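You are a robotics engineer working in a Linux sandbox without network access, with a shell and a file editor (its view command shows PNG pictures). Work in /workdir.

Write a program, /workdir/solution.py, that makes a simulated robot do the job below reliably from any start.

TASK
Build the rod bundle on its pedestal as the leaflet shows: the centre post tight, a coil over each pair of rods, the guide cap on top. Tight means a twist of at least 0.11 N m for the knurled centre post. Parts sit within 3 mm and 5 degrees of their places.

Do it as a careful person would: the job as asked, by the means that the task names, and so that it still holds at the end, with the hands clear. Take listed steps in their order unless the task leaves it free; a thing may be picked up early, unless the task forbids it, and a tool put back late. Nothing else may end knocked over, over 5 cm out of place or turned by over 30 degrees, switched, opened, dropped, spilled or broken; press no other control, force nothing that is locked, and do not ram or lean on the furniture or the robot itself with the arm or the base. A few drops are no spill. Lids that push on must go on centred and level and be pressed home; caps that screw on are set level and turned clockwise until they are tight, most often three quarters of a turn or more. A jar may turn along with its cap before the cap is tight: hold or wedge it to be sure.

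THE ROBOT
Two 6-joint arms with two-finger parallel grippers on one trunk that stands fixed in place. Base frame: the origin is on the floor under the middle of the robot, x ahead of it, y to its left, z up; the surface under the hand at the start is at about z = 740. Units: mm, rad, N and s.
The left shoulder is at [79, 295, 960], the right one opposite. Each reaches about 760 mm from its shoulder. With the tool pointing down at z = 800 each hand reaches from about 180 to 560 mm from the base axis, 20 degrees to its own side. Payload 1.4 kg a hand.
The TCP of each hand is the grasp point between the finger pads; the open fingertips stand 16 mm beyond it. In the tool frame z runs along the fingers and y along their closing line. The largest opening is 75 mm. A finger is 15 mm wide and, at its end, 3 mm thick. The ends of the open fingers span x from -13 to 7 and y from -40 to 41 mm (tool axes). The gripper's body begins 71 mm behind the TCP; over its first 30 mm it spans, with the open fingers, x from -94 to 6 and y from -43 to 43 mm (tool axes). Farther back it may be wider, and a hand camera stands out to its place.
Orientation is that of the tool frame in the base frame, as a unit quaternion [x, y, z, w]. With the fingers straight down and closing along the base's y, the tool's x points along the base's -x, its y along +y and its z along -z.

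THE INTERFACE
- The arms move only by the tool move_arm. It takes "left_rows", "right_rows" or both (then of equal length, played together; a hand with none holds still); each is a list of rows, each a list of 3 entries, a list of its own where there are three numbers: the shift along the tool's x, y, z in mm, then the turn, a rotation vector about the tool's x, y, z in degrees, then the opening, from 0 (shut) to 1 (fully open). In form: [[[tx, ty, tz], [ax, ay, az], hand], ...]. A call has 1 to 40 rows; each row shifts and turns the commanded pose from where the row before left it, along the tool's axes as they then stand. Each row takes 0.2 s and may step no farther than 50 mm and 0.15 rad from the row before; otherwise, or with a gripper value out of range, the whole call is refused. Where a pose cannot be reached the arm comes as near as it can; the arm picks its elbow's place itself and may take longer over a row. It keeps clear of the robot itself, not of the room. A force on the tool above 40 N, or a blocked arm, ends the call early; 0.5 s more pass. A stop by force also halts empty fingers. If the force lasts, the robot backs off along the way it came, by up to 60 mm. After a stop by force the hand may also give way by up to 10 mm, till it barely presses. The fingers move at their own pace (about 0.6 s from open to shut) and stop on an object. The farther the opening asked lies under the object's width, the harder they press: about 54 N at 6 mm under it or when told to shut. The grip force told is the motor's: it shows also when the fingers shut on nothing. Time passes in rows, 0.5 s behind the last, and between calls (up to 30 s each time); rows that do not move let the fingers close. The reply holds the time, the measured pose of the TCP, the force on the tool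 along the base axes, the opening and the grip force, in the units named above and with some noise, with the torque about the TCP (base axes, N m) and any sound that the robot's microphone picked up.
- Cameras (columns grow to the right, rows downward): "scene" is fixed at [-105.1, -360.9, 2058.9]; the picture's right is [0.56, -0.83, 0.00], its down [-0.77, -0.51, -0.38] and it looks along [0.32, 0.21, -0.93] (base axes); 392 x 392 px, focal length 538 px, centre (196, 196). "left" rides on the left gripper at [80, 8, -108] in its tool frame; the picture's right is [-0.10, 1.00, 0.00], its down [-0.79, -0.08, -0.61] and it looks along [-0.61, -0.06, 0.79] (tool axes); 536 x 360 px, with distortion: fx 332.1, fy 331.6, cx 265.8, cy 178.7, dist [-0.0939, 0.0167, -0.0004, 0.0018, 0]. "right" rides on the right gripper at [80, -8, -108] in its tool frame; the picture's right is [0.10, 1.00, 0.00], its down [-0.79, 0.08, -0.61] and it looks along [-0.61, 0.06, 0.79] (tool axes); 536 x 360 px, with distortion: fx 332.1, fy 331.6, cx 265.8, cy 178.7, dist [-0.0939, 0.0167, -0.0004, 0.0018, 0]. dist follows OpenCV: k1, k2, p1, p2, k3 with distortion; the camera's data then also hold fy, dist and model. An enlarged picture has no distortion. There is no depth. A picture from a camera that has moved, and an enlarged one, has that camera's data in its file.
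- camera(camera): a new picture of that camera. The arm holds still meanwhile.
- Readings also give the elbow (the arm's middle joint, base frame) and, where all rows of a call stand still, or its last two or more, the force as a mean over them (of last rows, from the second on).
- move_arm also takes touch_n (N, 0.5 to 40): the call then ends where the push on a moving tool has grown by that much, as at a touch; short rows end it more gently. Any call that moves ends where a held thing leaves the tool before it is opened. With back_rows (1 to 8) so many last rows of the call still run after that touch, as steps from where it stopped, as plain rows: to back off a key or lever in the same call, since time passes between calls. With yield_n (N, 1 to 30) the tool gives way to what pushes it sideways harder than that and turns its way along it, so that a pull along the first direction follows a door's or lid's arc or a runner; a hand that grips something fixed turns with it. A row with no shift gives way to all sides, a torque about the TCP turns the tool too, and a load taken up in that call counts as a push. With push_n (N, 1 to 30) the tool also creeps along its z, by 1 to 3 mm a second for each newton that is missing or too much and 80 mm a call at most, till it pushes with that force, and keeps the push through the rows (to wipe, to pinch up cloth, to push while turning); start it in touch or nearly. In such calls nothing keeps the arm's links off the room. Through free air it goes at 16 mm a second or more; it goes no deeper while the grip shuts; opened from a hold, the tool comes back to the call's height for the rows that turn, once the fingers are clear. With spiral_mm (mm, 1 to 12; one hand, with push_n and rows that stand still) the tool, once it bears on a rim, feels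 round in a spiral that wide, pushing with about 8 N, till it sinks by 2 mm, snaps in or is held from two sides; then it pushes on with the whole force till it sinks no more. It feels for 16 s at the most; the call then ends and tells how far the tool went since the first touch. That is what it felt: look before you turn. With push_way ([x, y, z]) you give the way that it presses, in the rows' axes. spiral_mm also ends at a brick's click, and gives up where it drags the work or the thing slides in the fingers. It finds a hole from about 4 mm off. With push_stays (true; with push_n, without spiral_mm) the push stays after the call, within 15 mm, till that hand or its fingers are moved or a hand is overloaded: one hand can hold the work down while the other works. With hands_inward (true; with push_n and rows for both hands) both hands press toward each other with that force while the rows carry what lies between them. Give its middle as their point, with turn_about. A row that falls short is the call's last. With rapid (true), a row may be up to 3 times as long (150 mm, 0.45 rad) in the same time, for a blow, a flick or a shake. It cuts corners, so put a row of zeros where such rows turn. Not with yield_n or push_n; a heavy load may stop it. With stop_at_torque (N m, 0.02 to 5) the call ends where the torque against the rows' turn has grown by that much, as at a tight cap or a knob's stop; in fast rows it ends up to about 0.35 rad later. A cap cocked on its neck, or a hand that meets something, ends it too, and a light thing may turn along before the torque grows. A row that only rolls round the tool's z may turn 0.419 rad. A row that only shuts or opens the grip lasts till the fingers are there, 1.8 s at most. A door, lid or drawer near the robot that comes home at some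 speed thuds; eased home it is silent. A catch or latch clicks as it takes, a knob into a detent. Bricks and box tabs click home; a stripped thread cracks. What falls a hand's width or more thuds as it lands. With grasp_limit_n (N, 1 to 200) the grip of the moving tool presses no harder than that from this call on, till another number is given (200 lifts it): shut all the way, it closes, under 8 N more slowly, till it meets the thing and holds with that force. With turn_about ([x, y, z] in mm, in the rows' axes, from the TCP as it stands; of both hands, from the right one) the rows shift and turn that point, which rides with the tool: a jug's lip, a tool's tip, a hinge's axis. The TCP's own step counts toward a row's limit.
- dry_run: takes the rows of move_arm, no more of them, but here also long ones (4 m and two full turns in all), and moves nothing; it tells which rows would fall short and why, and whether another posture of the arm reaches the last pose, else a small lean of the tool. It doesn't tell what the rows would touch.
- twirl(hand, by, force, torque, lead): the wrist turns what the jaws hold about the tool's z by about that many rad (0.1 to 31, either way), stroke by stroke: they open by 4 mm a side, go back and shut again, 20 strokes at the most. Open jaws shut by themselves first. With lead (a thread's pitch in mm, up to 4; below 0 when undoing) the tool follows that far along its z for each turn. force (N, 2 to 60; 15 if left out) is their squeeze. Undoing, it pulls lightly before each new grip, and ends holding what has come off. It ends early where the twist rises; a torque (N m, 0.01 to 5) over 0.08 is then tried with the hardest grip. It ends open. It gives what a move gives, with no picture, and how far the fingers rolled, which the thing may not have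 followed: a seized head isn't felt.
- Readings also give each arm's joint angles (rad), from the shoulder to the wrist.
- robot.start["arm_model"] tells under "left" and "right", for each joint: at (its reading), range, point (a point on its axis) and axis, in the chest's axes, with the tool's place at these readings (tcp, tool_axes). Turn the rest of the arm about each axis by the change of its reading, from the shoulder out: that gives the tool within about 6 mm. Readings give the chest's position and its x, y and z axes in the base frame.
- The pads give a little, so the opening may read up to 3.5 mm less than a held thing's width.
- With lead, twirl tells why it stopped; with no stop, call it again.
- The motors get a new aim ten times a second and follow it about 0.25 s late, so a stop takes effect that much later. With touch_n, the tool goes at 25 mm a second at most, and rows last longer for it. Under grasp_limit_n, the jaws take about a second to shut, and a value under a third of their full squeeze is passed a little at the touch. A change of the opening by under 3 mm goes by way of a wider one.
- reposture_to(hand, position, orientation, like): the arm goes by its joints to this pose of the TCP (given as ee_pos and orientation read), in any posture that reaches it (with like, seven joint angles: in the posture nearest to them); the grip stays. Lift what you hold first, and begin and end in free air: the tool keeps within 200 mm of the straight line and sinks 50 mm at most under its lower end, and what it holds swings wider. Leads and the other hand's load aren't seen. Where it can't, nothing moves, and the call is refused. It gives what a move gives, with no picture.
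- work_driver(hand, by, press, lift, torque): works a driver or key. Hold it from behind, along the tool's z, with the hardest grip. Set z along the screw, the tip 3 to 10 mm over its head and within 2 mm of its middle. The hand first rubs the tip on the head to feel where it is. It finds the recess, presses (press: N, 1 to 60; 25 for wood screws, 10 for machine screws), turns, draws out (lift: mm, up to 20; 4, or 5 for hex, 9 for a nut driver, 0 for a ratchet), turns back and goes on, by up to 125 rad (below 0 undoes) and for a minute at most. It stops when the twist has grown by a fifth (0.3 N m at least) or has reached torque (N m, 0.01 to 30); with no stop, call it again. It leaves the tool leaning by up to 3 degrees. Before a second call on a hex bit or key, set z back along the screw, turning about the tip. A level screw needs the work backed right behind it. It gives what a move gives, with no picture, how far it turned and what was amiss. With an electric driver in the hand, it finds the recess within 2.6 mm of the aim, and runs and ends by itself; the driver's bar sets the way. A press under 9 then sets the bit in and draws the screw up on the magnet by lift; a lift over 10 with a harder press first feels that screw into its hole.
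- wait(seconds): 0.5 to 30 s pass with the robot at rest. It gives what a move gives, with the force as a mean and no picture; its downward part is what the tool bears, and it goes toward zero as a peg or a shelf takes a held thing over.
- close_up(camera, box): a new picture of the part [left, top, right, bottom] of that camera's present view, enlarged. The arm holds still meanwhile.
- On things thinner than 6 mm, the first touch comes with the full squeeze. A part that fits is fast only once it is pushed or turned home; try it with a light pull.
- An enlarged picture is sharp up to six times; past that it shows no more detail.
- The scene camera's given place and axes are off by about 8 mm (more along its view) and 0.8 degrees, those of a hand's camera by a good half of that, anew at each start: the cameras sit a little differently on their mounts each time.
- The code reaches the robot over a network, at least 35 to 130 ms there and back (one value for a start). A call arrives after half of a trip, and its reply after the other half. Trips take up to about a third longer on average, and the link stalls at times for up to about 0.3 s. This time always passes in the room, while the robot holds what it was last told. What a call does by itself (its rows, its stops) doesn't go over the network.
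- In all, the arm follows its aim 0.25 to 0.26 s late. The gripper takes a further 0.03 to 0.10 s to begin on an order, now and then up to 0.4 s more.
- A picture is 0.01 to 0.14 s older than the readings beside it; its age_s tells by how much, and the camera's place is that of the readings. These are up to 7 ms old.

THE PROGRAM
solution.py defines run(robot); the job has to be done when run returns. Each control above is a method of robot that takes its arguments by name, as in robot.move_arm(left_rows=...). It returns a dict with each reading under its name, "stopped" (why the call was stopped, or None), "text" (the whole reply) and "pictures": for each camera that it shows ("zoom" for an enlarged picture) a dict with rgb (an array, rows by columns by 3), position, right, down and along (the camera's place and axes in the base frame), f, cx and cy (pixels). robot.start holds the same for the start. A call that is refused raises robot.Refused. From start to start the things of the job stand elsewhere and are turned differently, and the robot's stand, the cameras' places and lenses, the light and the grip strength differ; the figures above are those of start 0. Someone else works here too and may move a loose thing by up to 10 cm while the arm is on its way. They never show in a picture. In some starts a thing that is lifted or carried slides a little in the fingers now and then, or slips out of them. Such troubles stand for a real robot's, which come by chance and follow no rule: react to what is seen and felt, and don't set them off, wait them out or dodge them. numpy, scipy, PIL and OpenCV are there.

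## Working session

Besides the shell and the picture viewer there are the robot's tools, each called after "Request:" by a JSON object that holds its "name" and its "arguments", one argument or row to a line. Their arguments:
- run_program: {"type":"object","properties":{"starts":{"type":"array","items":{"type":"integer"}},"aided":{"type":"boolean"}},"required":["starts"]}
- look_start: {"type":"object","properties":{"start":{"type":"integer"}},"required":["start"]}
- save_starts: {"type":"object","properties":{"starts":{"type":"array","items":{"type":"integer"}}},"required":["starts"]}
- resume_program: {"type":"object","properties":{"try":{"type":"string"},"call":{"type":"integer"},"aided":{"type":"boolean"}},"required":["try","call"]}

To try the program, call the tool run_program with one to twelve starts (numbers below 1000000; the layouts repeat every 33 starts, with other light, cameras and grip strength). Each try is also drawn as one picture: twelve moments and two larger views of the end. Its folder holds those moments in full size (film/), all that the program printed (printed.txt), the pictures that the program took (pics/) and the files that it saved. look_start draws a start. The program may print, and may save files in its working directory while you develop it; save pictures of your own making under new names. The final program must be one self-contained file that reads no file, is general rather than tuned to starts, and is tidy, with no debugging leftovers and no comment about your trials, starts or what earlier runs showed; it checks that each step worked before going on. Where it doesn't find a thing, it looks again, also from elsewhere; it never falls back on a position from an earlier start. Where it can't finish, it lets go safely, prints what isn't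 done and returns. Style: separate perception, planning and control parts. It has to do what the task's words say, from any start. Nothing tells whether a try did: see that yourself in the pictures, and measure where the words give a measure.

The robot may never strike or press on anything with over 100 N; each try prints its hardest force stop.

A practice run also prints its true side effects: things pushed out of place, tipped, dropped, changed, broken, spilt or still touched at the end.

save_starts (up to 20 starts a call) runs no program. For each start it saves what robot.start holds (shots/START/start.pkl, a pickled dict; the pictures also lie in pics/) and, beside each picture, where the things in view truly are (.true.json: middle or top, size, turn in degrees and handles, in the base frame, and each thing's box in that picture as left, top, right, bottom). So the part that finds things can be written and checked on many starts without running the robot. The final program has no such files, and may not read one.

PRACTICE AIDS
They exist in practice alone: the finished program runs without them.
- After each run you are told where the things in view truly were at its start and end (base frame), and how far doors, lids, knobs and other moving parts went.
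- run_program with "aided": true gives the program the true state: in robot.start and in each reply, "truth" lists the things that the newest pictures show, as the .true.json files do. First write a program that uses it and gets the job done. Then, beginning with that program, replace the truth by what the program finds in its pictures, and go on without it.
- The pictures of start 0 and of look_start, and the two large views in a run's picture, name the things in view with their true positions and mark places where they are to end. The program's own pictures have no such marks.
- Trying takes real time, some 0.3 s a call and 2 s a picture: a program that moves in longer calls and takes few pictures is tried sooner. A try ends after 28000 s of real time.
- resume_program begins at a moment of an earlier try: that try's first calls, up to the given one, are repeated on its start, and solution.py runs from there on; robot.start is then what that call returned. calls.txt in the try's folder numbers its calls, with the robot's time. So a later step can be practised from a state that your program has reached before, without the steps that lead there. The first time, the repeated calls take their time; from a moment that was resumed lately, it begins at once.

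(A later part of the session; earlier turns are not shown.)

```bash
cd /workdir; cat src/a_geometry.py src/b_shapes.py
```

```text
"""Builds the rod bundle on its pedestal: collar, centre post, eight rods, four coils, guide cap.

The file has six parts: geometry, models of the things and of the robot, perception, planning,
control, and the job itself.  Lengths are in mm, angles in rad, poses are 4 x 4 matrices.
"""
from copy import copy
from dataclasses import dataclass, replace

import cv2
import numpy as np
from scipy.optimize import least_squares
from scipy.spatial.transform import Rotation

# =====================================================================================
# Geometry
# =====================================================================================
DEG = np.pi / 180
UP = np.array([0.0, 0.0, 1.0])
TABLE_Z = 740.0


def pose(R, p=(0, 0, 0)):
    R, p = np.asarray(R, float), np.asarray(p, float)
    T = np.zeros(np.broadcast_shapes(R.shape[:-2], p.shape[:-1]) + (4, 4))
    T[..., :3, :3], T[..., :3, 3], T[..., 3, 3] = R, p, 1
    return T


def shift(p):
    return pose(np.eye(3), p)


def rise(height):
    return shift(np.multiply.outer(height, UP))


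def turn(axis, angle):
    i, j = {"x": (1, 2), "y": (2, 0), "z": (0, 1)}[axis]
    T = np.zeros(np.shape(angle) + (4, 4)) + np.eye(4)
    T[..., i, i] = T[..., j, j] = np.cos(angle)
    T[..., j, i], T[..., i, j] = np.sin(angle), -np.sin(angle)
    return T


def inverse(T):
    R = np.swapaxes(T[..., :3, :3], -1, -2)
    return pose(R, -(R @ T[..., :3, 3:])[..., 0])


def apply(T, P):
    """Points P (..., 3) carried by one pose, or points (n, 3) carried by each of many poses."""
    moved = np.asarray(P, float) @ np.swapaxes(T[..., :3, :3], -1, -2)
    return moved + (T[:3, 3] if T.ndim == 2 else T[..., None, :3, 3])


def twist(x):
    """The pose for a shift x[:3] and a rotation vector x[3:]."""
    return pose(Rotation.from_rotvec(x[..., 3:]).as_matrix(), x[..., :3])


def untwist(T):
    return np.concatenate([T[..., :3, 3], Rotation.from_matrix(T[..., :3, :3]).as_rotvec()], -1)


def unit(v):
    v = np.asarray(v, float)
    return v / (np.linalg.norm(v, axis=-1, keepdims=True) + 1e-12)


def distance(a, b):
    return np.linalg.norm(np.subtract(a, b), axis=-1)


def angle_between(a, b):
    return np.arccos(np.clip((unit(a) * unit(b)).sum(-1), -1, 1))


def aligning(a, b):
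    """The smallest rotation that takes direction a to direction b."""
    return twist(np.r_[0, 0, 0, unit(np.cross(a, b)) * angle_between(a, b)])


def turned_about(T, rotation, point):
    return shift(point) @ rotation @ shift(-np.asarray(point)) @ T


def spread(T, mm, degrees, frame=None):
    """Covariance of a twist of T, from deviations along and about the axes of another frame.

    Without a frame, these are the world's axes at T's origin."""
    between = inverse(T) @ (shift(T[:3, 3]) if frame is None else frame)
    R = between[:3, :3]
    A = np.block([[R, np.cross(between[:3, 3], R.T).T], [np.zeros((3, 3)), R]])
    A = A * np.r_[np.ones(3) * mm, np.ones(3) * degrees * DEG]
    return A @ A.T


def grid(*axes):
    """All combinations of the given values, one flat array for each."""
    return [a.ravel() for a in np.meshgrid(*axes, indexing="ij")]


def hand_down(yaw, pitch):
    """Fingers down, then leaning by pitch toward the direction yaw; the camera is on the other side."""
    return turn("z", yaw) @ turn("y", np.pi - pitch)


# =====================================================================================
# Models of the things
# =====================================================================================
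# An edge sample is a row of nine numbers: the point, the outward normal of the plane through the
# edge and the eye, and the way the colour changes outward (zero where any change will do).
ANY, BRIGHTER = np.zeros(3), np.ones(3) / 3
LESS_RED, LESS_BLUE, LESS_CREAM = np.array([(-0.7, 0.7, 0), (0.6, 0.6, -0.75), (-0.5, 0.2, 0.25)])


def edge_samples(P, tangent, outward, eye, change):
    normal = unit(np.cross(tangent, P - eye))
    normal *= np.where((normal * outward).sum(-1) < 0, -1, 1)[:, None]
    return np.c_[P, normal, np.tile(change, (len(P), 1))]


def circle(radius, centre, count):
    a = (np.arange(count) + 0.5) * 2 * np.pi / count
    return np.c_[np.cos(a), np.sin(a), 0 * a] * radius + centre


def ring_edge(radius, centre, count, eye, change=ANY, outward=None):
    radial = circle(1, (0, 0, 0), count)
    return edge_samples(radial * radius + centre, np.cross(UP, radial),
                        radial if outward is None else outward, eye, change)


def line_edge(a, b, outward, count, eye, change=ANY):
    return edge_samples(np.linspace(a, b, count + 2)[1:-1], np.subtract(b, a), np.array(outward), eye, change)


def flank_edges(cone, eye, count, change=ANY, centre=(0, 0, 0)):
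    """The two outlines of a cone (r0, z0, r1, z1) along z."""
    r0, z0, r1, z1 = cone
    x, y, z = eye - centre
    cosine = (r0 + (r1 - r0) / (z1 - z0) * (z - z0)) / (np.hypot(x, y) + 1e-9)
    edges = [np.zeros((0, 9))]
    for side in (1, -1) if abs(cosine) < 0.95 else ():
        a = np.arctan2(y, x) + side * np.arccos(cosine)
        out = np.array([np.cos(a), np.sin(a), 0])
        edges.append(line_edge(out * r0 + UP * z0 + centre, out * r1 + UP * z1 + centre, out, count, eye, change))
    return np.vstack(edges)


def box_edges(centre, half, eye, count, change):
    """The outline of a box."""
    edges = []
    for along, (u, v) in enumerate(((1, 2), (0, 2), (0, 1))):
        for a, b in ((1, 1), (1, -1), (-1, 1), (-1, -1)):
            out = a * np.eye(3)[u] + b * np.eye(3)[v]
            middle, reach = centre + out * half, np.eye(3)[along] * half
            if ((eye - middle)[u] * a > 0) != ((eye - middle)[v] * b > 0):
                edges.append(line_edge(middle - reach, middle + reach, out, count, eye, change))
    return np.vstack(edges)


def joined_distance(*outside):
    """Signed distance to the common part of solids whose faces meet squarely."""
    return np.sqrt(sum(np.maximum(gap, 0) ** 2 for gap in outside)) + np.minimum(np.maximum.reduce(outside), 0)


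def box_distance(P, centre, half):
    return joined_distance(*np.moveaxis(abs(P - centre) - half, -1, 0))


def box_corners(centre, half):
    return np.stack(grid(*[(-1, 1)] * 3), -1) * half + centre


def resting(yaws, tilts=(0,), headings=(0,)):
    yaw, tilt, heading = grid(yaws, tilts, headings)
    return turn("z", heading * DEG) @ turn("y", tilt * DEG) @ turn("z", yaw * DEG)


def all_ways(yaws=(0,), steepest=180, step=15):
    """Postures with the axis in every direction, about evenly apart."""
    return np.vstack([resting(yaws, (tilt,), np.linspace(0, 360, 1 + int(360 / step * np.sin(tilt * DEG)), endpoint=False))
                      for tilt in range(0, steepest + 1, step)])


# The holes for the rods, pair by pair, and the middles of the pairs.
PAIR_RADIUS, PAIR_HALF = 28.37, 9.77
QUARTERS = turn("z", np.arange(4) * np.pi / 2)
HOLES = apply(QUARTERS, [(PAIR_RADIUS, -PAIR_HALF, 0), (PAIR_RADIUS, PAIR_HALF, 0)]).reshape(8, 3)


PAD = np.array([1.0, 0.0, 8.0])   # the middle of the finger pads in the tool's frame
TIP = np.array([1.6, 0.0, 14.0])  # the same for the ends of the fingers


@dataclass(frozen=True)
class Grip:
    """A way to hold a thing: the pads at a height on its axis, the hand at any of these angles to it."""

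    height: float
    width: float
    cost: float = 0.0
    spins: range = range(0, 360, 15)
    pitches: range = range(-30, 91, 10)
    depth: float = 8.0  # how far the fingertips reach past the axis
    lying: float = 0.0  # degrees by which all this is turned about the thing's x

    def frames(self):
        """Poses of the tool in the thing's frame."""
        spin, pitch = grid(self.spins, self.pitches)
        return (turn("x", self.lying * DEG) @ rise(self.height) @ hand_down(spin * DEG, pitch * DEG)
                @ shift((-PAD[0], 0, self.depth - 16)))


class Shape:
    """A kind of thing in its own frame.  By default it is a stack of cones along z."""

    name = colour = ""
    count = 1
    cones = rims = ()
    postures = resting((0,))      # how it is mostly found
    upsets = np.zeros((0, 4, 4))  # how else it may come to rest on the table
    any_postures = all_ways()
    spins = (0,)                  # turns about z that the outline doesn't tell apart
    blur = 0.05                   # how far its edges may lie from the model's
    weight = 0.0                  # in N
    peck = (4.0, 3.0)             # how deep and how hard it is tried against its seat, in mm and N
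    grips = ()
    alike = resting((0,))         # turns that leave it the same
    foot = np.zeros(3)            # the middle of its underside
    play = (0.3, 0.3)             # how far it may be off its seat, in mm and degrees along each axis
    limits = None                 # for a loose fit, the shift and the turn past which it is pushed into place

    def __init__(self):
        self.all_postures = np.vstack([self.postures, self.upsets])
        self.pieces = self.convex_pieces()
        self.corners = np.vstack(self.pieces)
        self.middle = (self.corners.min(0) + self.corners.max(0)) / 2
        self.size = 2 * distance(self.corners, self.middle).max()

    def convex_pieces(self):
        return [np.vstack([circle(r0, UP * z0, 24), circle(r1, UP * z1, 24)]) for r0, z0, r1, z1 in self.cones]

    def standing(self, posture, floor):
        """The pose in this posture that has its middle over the origin and its lowest point at floor."""
        T = posture @ shift(-self.middle)
        return rise(floor - apply(T, self.corners)[:, 2].min()) @ T

    def spheres(self, T):
        """Small spheres over the surface, for the thing at pose T."""
        points = np.vstack([circle(np.interp(z, (z0, z1), (r0, r1)), UP * z, int(4 + r0 / 1.5))
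                            for r0, z0, r1, z1 in self.cones for z in np.linspace(z0, z1, int(2 + (z1 - z0) / 9))])
        return np.c_[apply(T, points), np.full(len(points), 0.5)]

    def distance(self, P):
        r, z = np.sqrt(P[..., 0] ** 2 + P[..., 1] ** 2), P[..., 2]
        return np.min([joined_distance(r - (r0 if r0 == r1 else np.interp(z, (z0, z1), (r0, r1))), np.maximum(z0 - z, z - z1))
                       for r0, z0, r1, z1 in self.cones], axis=0)

    def edges(self, eye):
        edges = [ring_edge(r, UP * z, int(16 + 1.5 * r), eye) for r, z in self.rims]
        edges += [flank_edges(cone, eye, int((cone[3] - cone[1]) / 3)) for cone in self.cones]
        return np.vstack(edges)


class Pedestal(Shape):
    """Origin in the middle of the plate's top."""

    name, colour = "pedestal", "cream"
    RADIUS, PLATE, HEIGHT = 81.4, 8.0, 32.0
    SOCKET, SOCKET_HEIGHT, BORE, SCREW, SCREW_AT = 24.05, 10.0, 15.45, 3.9, 55.9
    cones = ((RADIUS, -PLATE, RADIUS, 0),)
    spins = range(-45, 45, 15)

    def convex_pieces(self):
        return super().convex_pieces() + [circle(60, -UP * self.HEIGHT, 12)]

    def socket(self):
        return UP * self.SOCKET_HEIGHT / 2, np.array([self.SOCKET, self.SOCKET, self.SOCKET_HEIGHT / 2])

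    def distance(self, P):
        plate = joined_distance(np.hypot(P[..., 0], P[..., 1]) - self.RADIUS, P[..., 2])
        hollow = self.BORE - abs(P[..., :2]).max(-1)
        return np.minimum(plate, np.maximum(box_distance(P, *self.socket()), hollow))

    def edges(self, eye):
        top = ring_edge(self.RADIUS, (0, 0, 0), 100, eye)
        under = ring_edge(self.RADIUS, -UP * self.PLATE, 100, eye)
        facing = (top[:, :3] * (eye - top[:, :3])).sum(1) > 0
        edges = [top[~facing], under[facing], box_edges(*self.socket(), eye, 10, BRIGHTER)]
        for Q in QUARTERS:
            edges.append(ring_edge(self.SCREW, Q[:3, 0] * self.SCREW_AT, 12, eye, BRIGHTER))
            edges.append(line_edge(*apply(Q, [(self.BORE, -self.BORE, 0), (self.BORE, self.BORE, 0)]),
                                   -Q[:3, 0], 6, eye, BRIGHTER))
        return np.vstack(edges)


class Rack(Shape):
    """The block that the rods stand in; origin in the middle of its top."""

    name, colour = "rack", "cream"
    HALF = np.array([42.0, 78.0, 9.0])
    TOP, DEPTH = TABLE_Z + 26, 16.0
    PLACES = np.stack(grid((-22.0, 22.0), (-57.0, -19.0, 19.0, 57.0), (0.0,)), -1)

    def border(self, gap):
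        """Points along the sides of the top, so far outside them."""
        x, y = self.HALF[:2] + gap
        return np.vstack([np.stack(grid((-x, x), np.linspace(-66, 66, 7), (0,)), -1),
                          np.stack(grid(np.linspace(-33, 33, 5), (-y, y), (0,)), -1)])

    def convex_pieces(self):
        return [box_corners(-UP * self.HALF, self.HALF)]

    def distance(self, P):
        depth = (self.TOP - TABLE_Z) / 2
        return box_distance(P, -UP * depth, np.r_[self.HALF[:2], depth])

    def edges(self, eye):
        return box_edges(-UP * self.HALF, self.HALF, eye, 16, LESS_CREAM)


class Leaflet(Shape):
    """The leaning sheet with the room under it; origin in the middle of its lower edge."""

    name, colour = "leaflet", "white"
    WIDTH, LENGTH, FOOT, SLOPE = 420.0, 308.0, 175.0, unit((0.5, 0, 0.866))

    def sheet(self, across, up):
        return np.outer(across, (0, 1, 0)) + np.outer(up, self.SLOPE)

    def convex_pieces(self):
        sheet = self.sheet(*grid((-self.WIDTH / 2, self.WIDTH / 2), (0, self.LENGTH)))
        return [sheet, box_corners((self.FOOT / 2, 0, 2), np.array([self.FOOT / 2, self.WIDTH / 2, 2]))]

    def distance(self, P):
        return joined_distance(P @ np.cross(self.SLOPE, (0, 1, 0)), abs(P[..., 1]) - self.WIDTH / 2,
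                               P[..., 2] - self.LENGTH * self.SLOPE[2], P[..., 0] - 200)


class Collar(Shape):
    """Origin in the middle of the disc's top.  The square foot counts as round."""

    name, colour = "collar", "white"
    DISC, FOOT, HUB, STUD, HOLE, DEPTH = 24.0, 9.0, 20.0, 32.0, 5.0, 20.0
    cones = ((14, -DISC - FOOT, 14, -DISC), (44, -DISC, 44, 0), (12, 0, 12, HUB), (4, HUB, 4, STUD))
    rims = ((44, 0), (44, -DISC), (12, HUB), (3, STUD))
    postures = np.vstack([resting((0,)), resting((0,), (15,), range(0, 360, 60))])
    upsets = resting((0,), (90, 144), range(0, 360, 20))
    spins = range(-45, 45, 9)
    weight, play = 4.5, ((0.4, 0.4, 0.3), (0.2, 0.2, 2))
    grips, alike, foot = (Grip(13, 24),), QUARTERS, -UP * (DISC + FOOT)

    def edges(self, eye):
        return np.vstack([super().edges(eye)] + [ring_edge(self.HOLE, c, 12, eye, BRIGHTER) for c in HOLES])


class Cap(Shape):
    """Origin in the middle of the disc's top."""

    name, colour = "cap", "black"
    DISC, HOLE = 8.0, 5.0
    cones = ((39, -DISC, 39, 0), (7, 0, 7, 9.5), (12, 9.5, 12, 24.5), (12, 24.5, 10.5, 26))
    rims = ((39, 0), (39, -DISC), (12, 9.5), (10.5, 26))
    postures = np.vstack([resting((0,)), resting((0,), (10,), range(0, 360, 90))])
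    upsets = resting((0,), (137, 180), range(0, 360, 20))
    spins = range(-45, 45, 9)
    weight, play, limits = 1.0, ((1.8, 1.8, 0.5), (1, 1, 2)), (1.9, 4.5 * DEG)
    grips, alike, foot = (Grip(16, 24),), QUARTERS, -UP * DISC

    def edges(self, eye):
        return np.vstack([super().edges(eye)] + [ring_edge(self.HOLE, c, 12, eye) for c in HOLES])


class Post(Shape):
    """Origin in the middle of the underside."""

    name, colour = "post", "brass"
    LENGTH, THREAD, LEAD = 64.0, 5.0, 1.25
    LOOSE = 38.0  # an opening at which the fingers swing freely round it
    cones = ((11, 0, 11, 26), (11, 26, 5, 30), (5, 30, 5, 61), (8, 61, 8, LENGTH))
    rims = ((11, 0), (11, 26), (8, 61), (8, LENGTH - 0.7))
    postures = np.vstack([resting((0,)), resting((0,), (60, 94), range(0, 360, 15))])
    weight, play = 1.0, ((0.4, 0.4, 1.5), 0.5)
    grips, alike = (Grip(17, 22), Grip(14, 22, 1, depth=5), Grip(45, 10, 3)), resting(range(0, 360, 15))


class Rod(Shape):
    """Origin in the middle of the lower end; the blue nose is at the top."""

    name, colour, count = "rod", "blue", 8
    RADIUS, LENGTH, NOSE, TAPER, TIP = 3.7, 120.0, 100.0, 113.0, 1.5
    BLUE = 109.0  # the middle of the nose
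    cones = ((RADIUS, 0, RADIUS, TAPER), (RADIUS, TAPER, TIP, LENGTH))
    blur = 0.15
    weight, play = 0.5, (0.4, (1.2, 1.2, 0.1))
    grips = tuple(Grip(height, 7.4, cost, pitches=range(-20, 91, 10)) for height, cost in ((100, 0), (82, 0.3), (64, 0.6)))
    # A rod on the table is taken with the very corners of the fingertips.
    grips += tuple(Grip(height, 7.4, 2, (0 if pitch > 0 else 180,), (pitch,),
                        (1.3 - (4.7 if pitch % 180 < 90 else 6) * abs(np.cos(pitch * DEG))) / abs(np.sin(pitch * DEG)))
                   for height in (15, 40, 64, 82, 100)
                   for pitch in (-116, -103, -90, -80, -70, -60, -50, 64, 72, 80, 90, 103, 116, 130))
    alike = resting(range(0, 360, 15))

    def edges(self, eye):
        count = 4 + int(60 * min(angle_between(-eye, UP * self.NOSE - eye), 0.5))
        return np.vstack([flank_edges((self.RADIUS, 0, self.RADIUS, self.NOSE), eye, count),
                          flank_edges((self.RADIUS, self.NOSE, self.RADIUS, self.TAPER), eye, 5, LESS_BLUE),
                          flank_edges((self.RADIUS, self.TAPER, self.TIP, self.LENGTH), eye, 4, LESS_BLUE),
                          ring_edge(self.TIP, UP * self.LENGTH, 12, eye, LESS_BLUE, UP),
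                          ring_edge(self.RADIUS, UP * self.NOSE, 20, eye, LESS_BLUE, -UP),
                          ring_edge(self.RADIUS, (0, 0, 0), 24, eye)])


class Coil(Shape):
    """A flat tube along z, wide along y; origin in its middle."""

    name, colour, count = "coil", "copper", 4
    OUTER, INNER, HALF, ROUNDING, TAPE = 9.75, 6.0, 17.0, 1.8, 2.0
    postures = np.vstack([resting(range(0, 180, 12)), resting((0,), (90,), range(0, 180, 12))])
    upsets = resting((45, 90, 135), (90,), range(0, 180, 15))
    any_postures = all_ways(range(0, 180, 20), 90)
    blur, peck = 0.2, (7.0, 1.0)
    grips = tuple(Grip(height, width, cost, spins, range(-180, 180, 10), depth)
                  for width, spins in ((39, range(0, 360, 180)), (19.5, range(90, 360, 180)))
                  for height, depth, cost in ((7, 8, 0), (0, 5, 1), (-7, 8, 1)))
    grips += tuple(Grip(height, 2 * 17, 2, (0, 180), range(-180, 180, 15), 5, 90) for height in (-8, 0, 8))
    weight, play, limits = 0.5, ((1.5, 1.5, 0.5), (0.7, 0.7, 5)), (2.35, 2.9 * DEG)
    alike, foot = resting((0, 180), (0, 180)), -UP * HALF

    def outline(self, radius, z):
        ring = circle(radius, UP * z, 24)
        return ring + np.outer(np.sign(ring[:, 1]), (0, PAIR_HALF, 0))

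    def convex_pieces(self):
        return [np.vstack([self.outline(self.OUTER, z) for z in (-self.HALF, self.HALF)])]

    def spheres(self, T):
        points = np.vstack([self.outline(self.OUTER, z)[::2] for z in np.linspace(-self.HALF, self.HALF, 4)])
        return np.c_[apply(T, points), np.full(len(points), 0.5)]

    def distance(self, P):
        r = np.hypot(P[..., 0], np.maximum(abs(P[..., 1]) - PAIR_HALF, 0))
        solid = joined_distance(r - self.OUTER + self.ROUNDING, abs(P[..., 2]) - self.HALF + self.ROUNDING)
        return np.maximum(solid - self.ROUNDING, self.INNER - r)

    def rounded_rim(self, side, eye):
        """The outline of the rim at one end, where it is one."""
        radius, z, edges = self.OUTER - self.ROUNDING, side * (self.HALF - self.ROUNDING), []
        for way in (1, -1):
            end = ring_edge(radius, (0, way * PAIR_HALF, z), 28, eye, LESS_RED)
            flat = line_edge((way * radius, -PAIR_HALF, z), (way * radius, PAIR_HALF, z), (way, 0, 0), 8, eye, LESS_RED)
            edges += [end[way * end[:, 1] > PAIR_HALF], flat[abs(flat[:, 1]) > self.TAPE]]
        edges = np.vstack(edges)
        edges[:, :3] += self.ROUNDING * edges[:, 3:6]
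        return edges[side * edges[:, 5] > 0]

    def edges(self, eye):
        edges, x = [], np.sign(eye[0]) * self.OUTER
        straight = self.HALF - self.ROUNDING
        for side in (1, -1):
            flanks = flank_edges((self.OUTER, -straight, self.OUTER, straight), eye, 10, LESS_RED, (0, side * PAIR_HALF, 0))
            edges += [self.rounded_rim(side, eye), flanks[side * flanks[:, 1] > PAIR_HALF]]
            if abs(unit(eye - (x, 0, 0))[0]) > 0.3:
                edges.append(line_edge((x, side * self.TAPE, -straight), (x, side * self.TAPE, straight),
                                       (0, -side, 0), 8, eye, LESS_RED))
        return np.vstack(edges)


class Fingertips(Shape):
    """The outlines of the two finger ends as the hand's own camera sees them, in the tool's frame."""

    def __init__(self, opening):
        self.opening = opening
        super().__init__()

    def convex_pieces(self):
        return [box_corners(UP * 8, (6, self.opening / 2, 8))]

    def distance(self, P):
        return np.ones(P.shape[:-1])

    def edges(self, eye):
        (z0, back0, front0, thick0), (z1, back1, front1, thick1) = Gripper.CUTS[:2]
        edges = []
        for side in (1, -1):
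            pad = side * self.opening / 2
            tip = (front0, pad + side * thick0, z0)
            x0, x1 = (back0, back1) if side * (pad - eye[1]) > 0 else (front0, front1)
            edges += [line_edge((front0, pad, z0), tip, UP, 4, eye, BRIGHTER),
                      line_edge(tip, (front1, pad + side * thick1, z1), (0, side, 0), 10, eye, BRIGHTER),
                      line_edge((x0, pad, z0), (x1, pad, z1), (0, -side, 0), 10, eye, BRIGHTER)]
        return np.vstack(edges)


PEDESTAL, RACK, LEAFLET = Pedestal(), Rack(), Leaflet()
COLLAR, POST, ROD, COIL, CAP = Collar(), Post(), Rod(), Coil(), Cap()


@dataclass(eq=False)
class Thing:
    """One thing with its pose, the covariance of a twist of that pose, and how well it matched a picture."""

    shape: Shape
    pose: np.ndarray
    cov: np.ndarray = None
    score: float = 0.0       # the share of its edges that were found
    found: int = 0           # their number
    fitted: bool = False     # it is in its place for good
    inspected: bool = False  # it has been seen from close by

    @property
    def middle(self):
        return apply(self.pose, self.shape.middle)

    @property
    def tilt(self):
        return angle_between(self.pose[:3, 2], UP)

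    @property
    def top(self):
        return apply(self.pose, UP * self.shape.corners[:, 2].max())

    def pieces(self):
        return [apply(self.pose, piece) for piece in self.shape.pieces]

    def distance(self, P):
        return self.shape.distance(apply(inverse(self.pose), P))
```

```bash
cd /workdir; cat src/c_robot.py
```

```text
# =====================================================================================
# Model of the robot
# =====================================================================================
class Kinematics:
    """One arm: the ideal linkage that the readings follow, and the true one as calibrated."""

    SHOULDER, UPPER_ARM, FOREARM, WRIST, TCP = 20.0, 264.0, (-60.0, 0.0, 245.0), 74.0, (44.0, 0.0, 166.3)
    LOW = np.array([-2.58, -1.53, 0.36, -1.53, 0.04, -2.05])
    HIGH = np.array([3.01, 2.05, 3.05, 1.53, 3.10, 2.05])
    MASSES = ((1, 1.2, (0, 0, 132)), (2, 0.9, (-50, 0, 120)), (3, 0.45, (0, 0, 50)),
              (4, 0.35, (0, 0, 20)), (5, 0.7, (10, 0, 70)))
    # Expected size of the errors: joint offsets, sag per N m, place of the base, place of the tool.
    ERROR_SIZE = np.r_[[2.5 * DEG] * 6, np.array([0.01, 0.15, 0.2, 0.6, 0.6, 0.6]) * DEG,
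                       12, 4, 5, np.array([0.4, 1.2, 0.1]) * DEG, [1.5] * 3, [0.5 * DEG] * 3]

    def __init__(self, side):
        self.sign = 1.0 if side == "right" else -1.0
        self.base = np.array([60.0, -300.0 * self.sign, 960.0])
        self.errors = np.zeros(24)

    def links(self, q):
        """Frames of the six links and of the tool."""
        q = np.moveaxis(q, -1, 0)
        frames = [shift(self.base) @ turn("z", self.sign * q[0])]
        for offset, joint in (((self.SHOULDER, 0, 0), turn("y", q[1])),
                              ((0, 0, self.UPPER_ARM), turn("y", q[2])),
                              (self.FOREARM, turn("y", q[3])),
                              ((0, 0, self.WRIST), turn("x", self.sign * (q[4] - np.pi / 2))),
                              ((0, 0, 0), turn("z", self.sign * q[5])),
                              (self.TCP, np.eye(4))):
            frames.append(frames[-1] @ shift(offset) @ joint)
        return frames

    def ideal_tool(self, q):
        return self.links(q)[-1]

    def ideal_joints(self, T):
        """Joint angles for a pose of the ideal linkage; out of reach, the elbow comes out straight."""
        wrist = T[..., :3, 3] - T[..., :3, :3] @ self.TCP - self.base
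        swing = np.arctan2(wrist[..., 1], wrist[..., 0])
        R = turn("z", -swing) @ T
        pitch = (np.arctan2(R[..., 0, 2], R[..., 2, 2]) + 1) % (2 * np.pi) - 1
        lean = -np.arcsin(np.clip(R[..., 1, 2], -1, 1))
        roll = np.arctan2(R[..., 1, 0], R[..., 1, 1])
        x = np.hypot(wrist[..., 0], wrist[..., 1]) - self.SHOULDER - self.WRIST * np.sin(pitch)
        z = wrist[..., 2] - self.WRIST * np.cos(pitch)
        a, b = self.UPPER_ARM, np.linalg.norm(self.FOREARM)
        bend = np.arccos(np.clip((x * x + z * z - a * a - b * b) / (2 * a * b), -1, 1))
        shoulder = np.arctan2(x, z) - np.arctan2(b * np.sin(bend), a + b * np.cos(bend))
        elbow = bend + np.arctan2(-self.FOREARM[0], self.FOREARM[2])
        return np.stack([self.sign * swing, shoulder, elbow, pitch - shoulder - elbow,
                         np.pi / 2 + self.sign * lean, self.sign * roll], -1)

    def gravity_torque(self, q):
        frames, torque = self.links(q), np.zeros(np.shape(q))
        for link, mass, centre in self.MASSES:
            place = frames[link][..., :3, :] @ np.r_[centre, 1]
            for joint, axis, sign in ((1, 1, 1), (2, 1, 1), (3, 1, 1), (4, 0, self.sign), (5, 2, self.sign)):
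                if joint <= link:
                    moment = np.cross(place - frames[joint][..., :3, 3], -9.81e-3 * mass * UP)
                    torque[..., joint] += sign * (moment * frames[joint][..., :3, axis]).sum(-1)
        return torque

    def _ends(self):
        return turned_about(np.eye(4), twist(self.errors[12:18]), self.base), twist(self.errors[18:])

    def tool(self, q, torque=None):
        """Where the tool truly is at these readings."""
        torque = self.gravity_torque(q) if torque is None else torque
        base, tool = self._ends()
        return base @ self.ideal_tool(q + self.errors[:6] + self.errors[6:12] * torque) @ tool

    def joints(self, T):
        """The readings at which the tool truly is at T."""
        base, tool = self._ends()
        q = self.ideal_joints(inverse(base) @ T @ inverse(tool)) - self.errors[:6]
        return q - self.errors[6:12] * self.gravity_torque(q)

    def margin(self, q):
        """How far the joints are from their limits and the elbow from being straight."""
        stretched = q[..., 2] + self.errors[2] - self.LOW[2]
        return np.minimum(np.minimum(q - self.LOW, self.HIGH - q).min(-1), stretched)


class Gripper:
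    """The hand in the tool's frame: convex pieces for what it hides, spheres for what it may touch."""

    FULL = 75.0
    # Cuts through a finger: z, least x, greatest x, thickness.
    CUTS = np.array([(16, -3.7, 7, 2.85), (0, -17.8, 7.5, 5.35), (-12, -34, 7.5, 7.4), (-22, -51, 7.5, 11.5),
                     (-35, -94, 7.5, 16.5), (-58, -94, 7.5, 22)])

    def __init__(self, camera_place):
        finger = []
        for z in np.r_[16:-23:-3.8, -29:-59:-7]:
            low, high, thick = (np.interp(-z, -self.CUTS[:, 0], self.CUTS[:, k]) for k in (1, 2, 3))
            radius = min(thick / 2, 5.5)
            along = np.linspace(low + radius, high - radius, int((high - low) / max(3.5, 1.5 * radius)) + 1)
            finger += [(x, y, z, radius) for x in along for y in {radius, thick - radius}]
        self.finger = np.array(finger)
        body = [(x, y, z, 14) for x in np.linspace(-82, -5, 6) for y in np.linspace(-36, 36, 6) for z in (-72, -88)]
        body += [(-44, 0, z, 33) for z in (-105, -130, -155)]
        body += [(*(camera_place + (4, 0, -6)), 23)]
        body += [(*p, 12) for p in np.linspace(camera_place + (0, 0, -12), (-10, 0, -110), 7)]
        self.body = np.array(body)

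    def spheres(self, opening):
        finger = self.finger + (0, opening / 2, 0, 0)
        return np.vstack([finger, finger * (1, -1, 1, 1), self.body])

    def pieces(self, opening):
        pieces = [np.array([(x, y, z) for x in (-95, 8) for y in (-50, 50) for z in (-56, -95)])]
        for side in (1, -1):
            for cuts in zip(self.CUTS, self.CUTS[1:]):
                pieces.append(np.array([(x, side * (opening / 2 + y), z) for z, low, high, thick in cuts
                                        for x in (low, high) for y in (0, thick)]))
        return pieces


def arm_spheres(kinematics, q):
    """Spheres around the forearm and the wrist, for each row of joint angles."""
    frames = kinematics.links(q)
    along = [(2, (-60, 0, z), 40) for z in (0, 60, 120, 180, 245)] + [(3, (0, 0, 35), 42), (4, (0, 0, 0), 42)]
    centres = np.stack([frames[link][..., :3, :] @ np.r_[p, 1] for link, p, _ in along], -2)
    radii = np.broadcast_to([[r] for *_, r in along], centres.shape[:-1] + (1,))
    return np.concatenate([centres, radii], -1)
```

```bash
cd /workdir; cat src/d_vision.py
```

```text
# =====================================================================================
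# Perception: pictures and the fitting of shapes to them
# =====================================================================================
def camera_pose(picture):
    axes = np.array([picture["right"], picture["down"], picture["along"]]).T
    return pose(Rotation.from_matrix(axes).as_matrix(), picture["position"])


class View:
    """An undistorted picture, the pose of its camera, which pixels are hidden, and what may hide more."""

    blockers = ()
    exact = False  # whether the camera's pose was put right by things in the picture

    def __init__(self, picture, camera):
        self.image = cv2.GaussianBlur(picture["rgb"].astype(np.float32), (0, 0), 0.8)
        self.focal, self.centre = picture["f"], np.array([picture["cx"], picture["cy"]]) - 0.5
        self.camera = camera
        self.hidden = np.zeros(self.image.shape[:2], np.uint8)

    @property
    def eye(self):
        return self.camera[:3, 3]

    def project(self, P):
        local = apply(inverse(self.camera), P)
        return local[..., :2] / np.maximum(local[..., 2:], 1) * self.focal + self.centre

    def rays(self, pixels):
        flat = (np.asarray(pixels, float) - self.centre) / self.focal
        return unit(np.concatenate([flat, np.ones(flat.shape[:-1] + (1,))], -1)) @ self.camera[:3, :3].T

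    def at_height(self, pixels, z):
        rays = self.rays(pixels)
        return self.eye + rays * (z - self.eye[2]) / np.minimum(rays[..., 2:], -1e-3)

    def scale(self, point):
        """Pixels per mm at a point."""
        return self.focal / max(apply(inverse(self.camera), point)[2], 1)

    def silhouette(self, pieces):
        mask = np.zeros_like(self.hidden)
        for piece in pieces:
            outline = cv2.convexHull(np.int32(np.clip(self.project(piece), -2e4, 2e4) * 16))
            cv2.fillConvexPoly(mask, outline, 1, shift=4)
        return mask

    def without(self, pieces, border=2):
        """The same view, with what these convex pieces cover counted as hidden."""
        other = copy(self)
        other.hidden = self.hidden | cv2.dilate(self.silhouette(pieces), np.ones((2 * border + 1,) * 2, np.uint8))
        return other

    def among(self, things):
        """The same view, with these things hiding whatever lies behind or within them."""
        other = copy(self)
        other.blockers = things
        return other

    def patch(self, layer, point, mm, pixels):
        """A small square view around a point, and a layer of this picture as it lies in that view."""
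        other, factor = copy(self), pixels / (mm * self.scale(point))
        offset = pixels / 2 - self.project(point) * factor
        other.focal, other.centre = self.focal * factor, self.centre * factor + offset
        other.hidden = np.zeros((pixels, pixels), np.uint8)
        smooth = cv2.GaussianBlur(np.float32(layer), (0, 0), 0.4 / factor)
        return other, cv2.warpAffine(smooth, np.c_[np.eye(2) * factor, offset], (pixels, pixels))

    def lookup(self, layer, pixels, outside=0):
        x, y = np.moveaxis(np.rint(pixels).astype(int), -1, 0)
        rows, columns = layer.shape
        inside = (x > 2) & (x < columns - 3) & (y > 2) & (y < rows - 3)
        return np.where(inside, layer[y.clip(0, rows - 1), x.clip(0, columns - 1)], outside)

    def shows(self, P):
        return self.lookup(self.hidden, self.project(P), 1) == 0


def visible_edges(view, shape, T):
    eye = apply(inverse(T), view.eye)
    edges = shape.edges(eye)
    edges = edges[view.shows(apply(T, edges[:, :3]))]
    steps = np.r_[0.7, 1.5, 2.5, 4, 6, 8:60:3.0][:, None]
    toward_eye = edges[:, None, :3] + unit(eye - edges[:, :3])[:, None] * steps
    edges = edges[(shape.distance(toward_eye) > -0.12).all(1)]
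    steps = np.arange(2, 150, 4.0)
    P = apply(T, edges[:, :3])
    toward_eye, free = P[:, None] + unit(view.eye - P)[:, None] * steps[:, None], np.ones(len(P), bool)
    for thing in view.blockers if len(P) else ():
        if distance(toward_eye[::4, ::2], thing.middle).min() < thing.shape.size / 2 + 10:
            free &= (thing.distance(toward_eye) > np.minimum(0.1 * steps - 0.7, 1.5)).all(1)
    return edges[free]


def match_edges(view, T, edges, window, shadowed=False):
    """Seeks each edge along its normal in the picture; gives the place, the normal and a weight.

    A shadowed thing is told from green or blue ground by its hue alone."""
    pixels = view.project(apply(T, edges[:, :3]))
    normal = unit((edges[:, 3:6] @ (inverse(view.camera) @ T)[:3, :3].T)[:, :2])
    offsets = np.arange(-window - 1, window + 1.01, 0.5)
    across = pixels[:, None] + normal[:, None] * offsets[:, None]
    along = normal[:, None, ::-1] * (-1.5, 1.5)
    profile = sum(cv2.remap(view.image, np.float32(across + k * along), None, cv2.INTER_CUBIC,
                            borderMode=cv2.BORDER_REPLICATE) for k in (-1, 0, 1)) / 3
    slope, offsets = profile[:, 2:] - profile[:, :-2], offsets[1:-1]
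    strength = np.linalg.norm(slope, axis=2) / 1.7
    if shadowed:
        hue = 100 * np.log(np.maximum(profile[..., 1], 5) / np.maximum(profile[..., 0], 5))
        strength = np.where(hue.max(1, keepdims=True) > 12, hue[:, 2:] - hue[:, :-2], strength)
    strength = np.where(edges[:, 6:].any(1)[:, None], np.einsum("nkc,nc->nk", slope, edges[:, 6:]), strength)
    before, middle, after = strength[:, :-2], strength[:, 1:-1], strength[:, 2:]
    peaks = np.where((middle >= after) & (middle > before), np.maximum(middle, 0), 0)
    best = np.arange(len(edges)), np.argmax(np.sqrt(peaks) * np.exp(-0.5 * (offsets[1:-1] / window) ** 2), 1)
    refinement = 0.25 * (before - after)[best] / np.minimum((before - 2 * middle + after)[best], -1e-6)
    found = pixels + normal * (offsets[1:-1][best[1]] + refinement.clip(-0.5, 0.5))[:, None]
    return found, normal, np.where(peaks[best] > 1.2, np.minimum(peaks[best] / 4, 1), 0)


def fit_edges(view, thing):
    """The thing as this view shows it: its edges fitted to the picture, under its pose as a prior.

    A seventh unknown takes up the blur that makes all outlines look a little wider or narrower."""
    shape, T, swell = thing.shape, thing.pose, 0.0
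    scale = view.scale(apply(T, shape.middle))
    prior = np.zeros((7, 7))
    prior[:6, :6], prior[6, 6] = np.linalg.inv(thing.cov), (0.25 + shape.blur * scale) ** -2
    doubt = np.sqrt(np.trace(thing.cov[:3, :3]) / 3 + np.trace(thing.cov[3:, 3:]) / 3 * (shape.size / 4) ** 2)
    widest = np.clip(2 * doubt * scale, 4, np.clip(shape.size * scale / 12, 4, 22))
    for window in np.r_[np.geomspace(widest, 2, 3 + int(widest / 5)), 2]:
        edges = visible_edges(view, shape, T)
        if len(edges) < 12:
            return Thing(shape, thing.pose, thing.cov)
        found, normal, weight = match_edges(view, T, edges, window, shape is ROD and T[2, 2] < 0.6)
        for tolerance in np.maximum(window / np.array([1, 1.75, 2.5]), 0.8):
            to_camera = inverse(view.camera) @ T
            P = apply(to_camera, edges[:, :3])
            error = ((found - view.project(apply(T, edges[:, :3]))) * normal).sum(1) - swell
            slope = np.c_[normal, -(normal * P[:, :2]).sum(1) / P[:, 2]] * view.focal / P[:, 2:] @ to_camera[:3, :3]
            J = np.c_[slope, np.cross(edges[:, :3], slope), np.ones(len(P))]
            w = weight / (1 + (error / tolerance) ** 2) ** 2 / tolerance ** 2
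            information = J.T @ (J * w[:, None]) + prior
            so_far = np.r_[untwist(inverse(thing.pose) @ T), swell]
            step = np.linalg.solve(information, J.T @ (w * error) - prior @ so_far)
            T, swell = T @ twist(step[:6]), swell + step[6]
    met = (weight > 0.3) & (abs(error) < 1.2)
    return Thing(shape, T, np.linalg.inv(information)[:6, :6], float(met.mean()), int(met.sum()))


def merit(fit):
    """How much speaks for a fit: the edges that were found, less a part of those that weren't."""
    return fit.found * (1.7 - 0.7 / max(fit.score, 0.1))


def refit(view, thing, mm, degrees):
    """The thing as a further view shows it, given that it may seem to have moved by so much."""
    return fit_edges(view, Thing(thing.shape, thing.pose, thing.cov + spread(thing.pose, mm, degrees)))


def refit_nearby(view, thing, mm, degrees):
    """The same; where the fit is poor, the thing is also sought a little aside."""
    best = refit(view, thing, mm, degrees)
    if best.score < 0.75:
        fits = [refit(view, replace(thing, pose=shift(aside) @ thing.pose), mm, degrees)
                for aside in np.vstack([circle(3.5, (0, 0, 0), 6), circle(7, (0, 0, 0), 10)])]
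        best = max([best] + fits, key=lambda fit: merit(fit) - distance(fit.middle, thing.middle))
    return best
```

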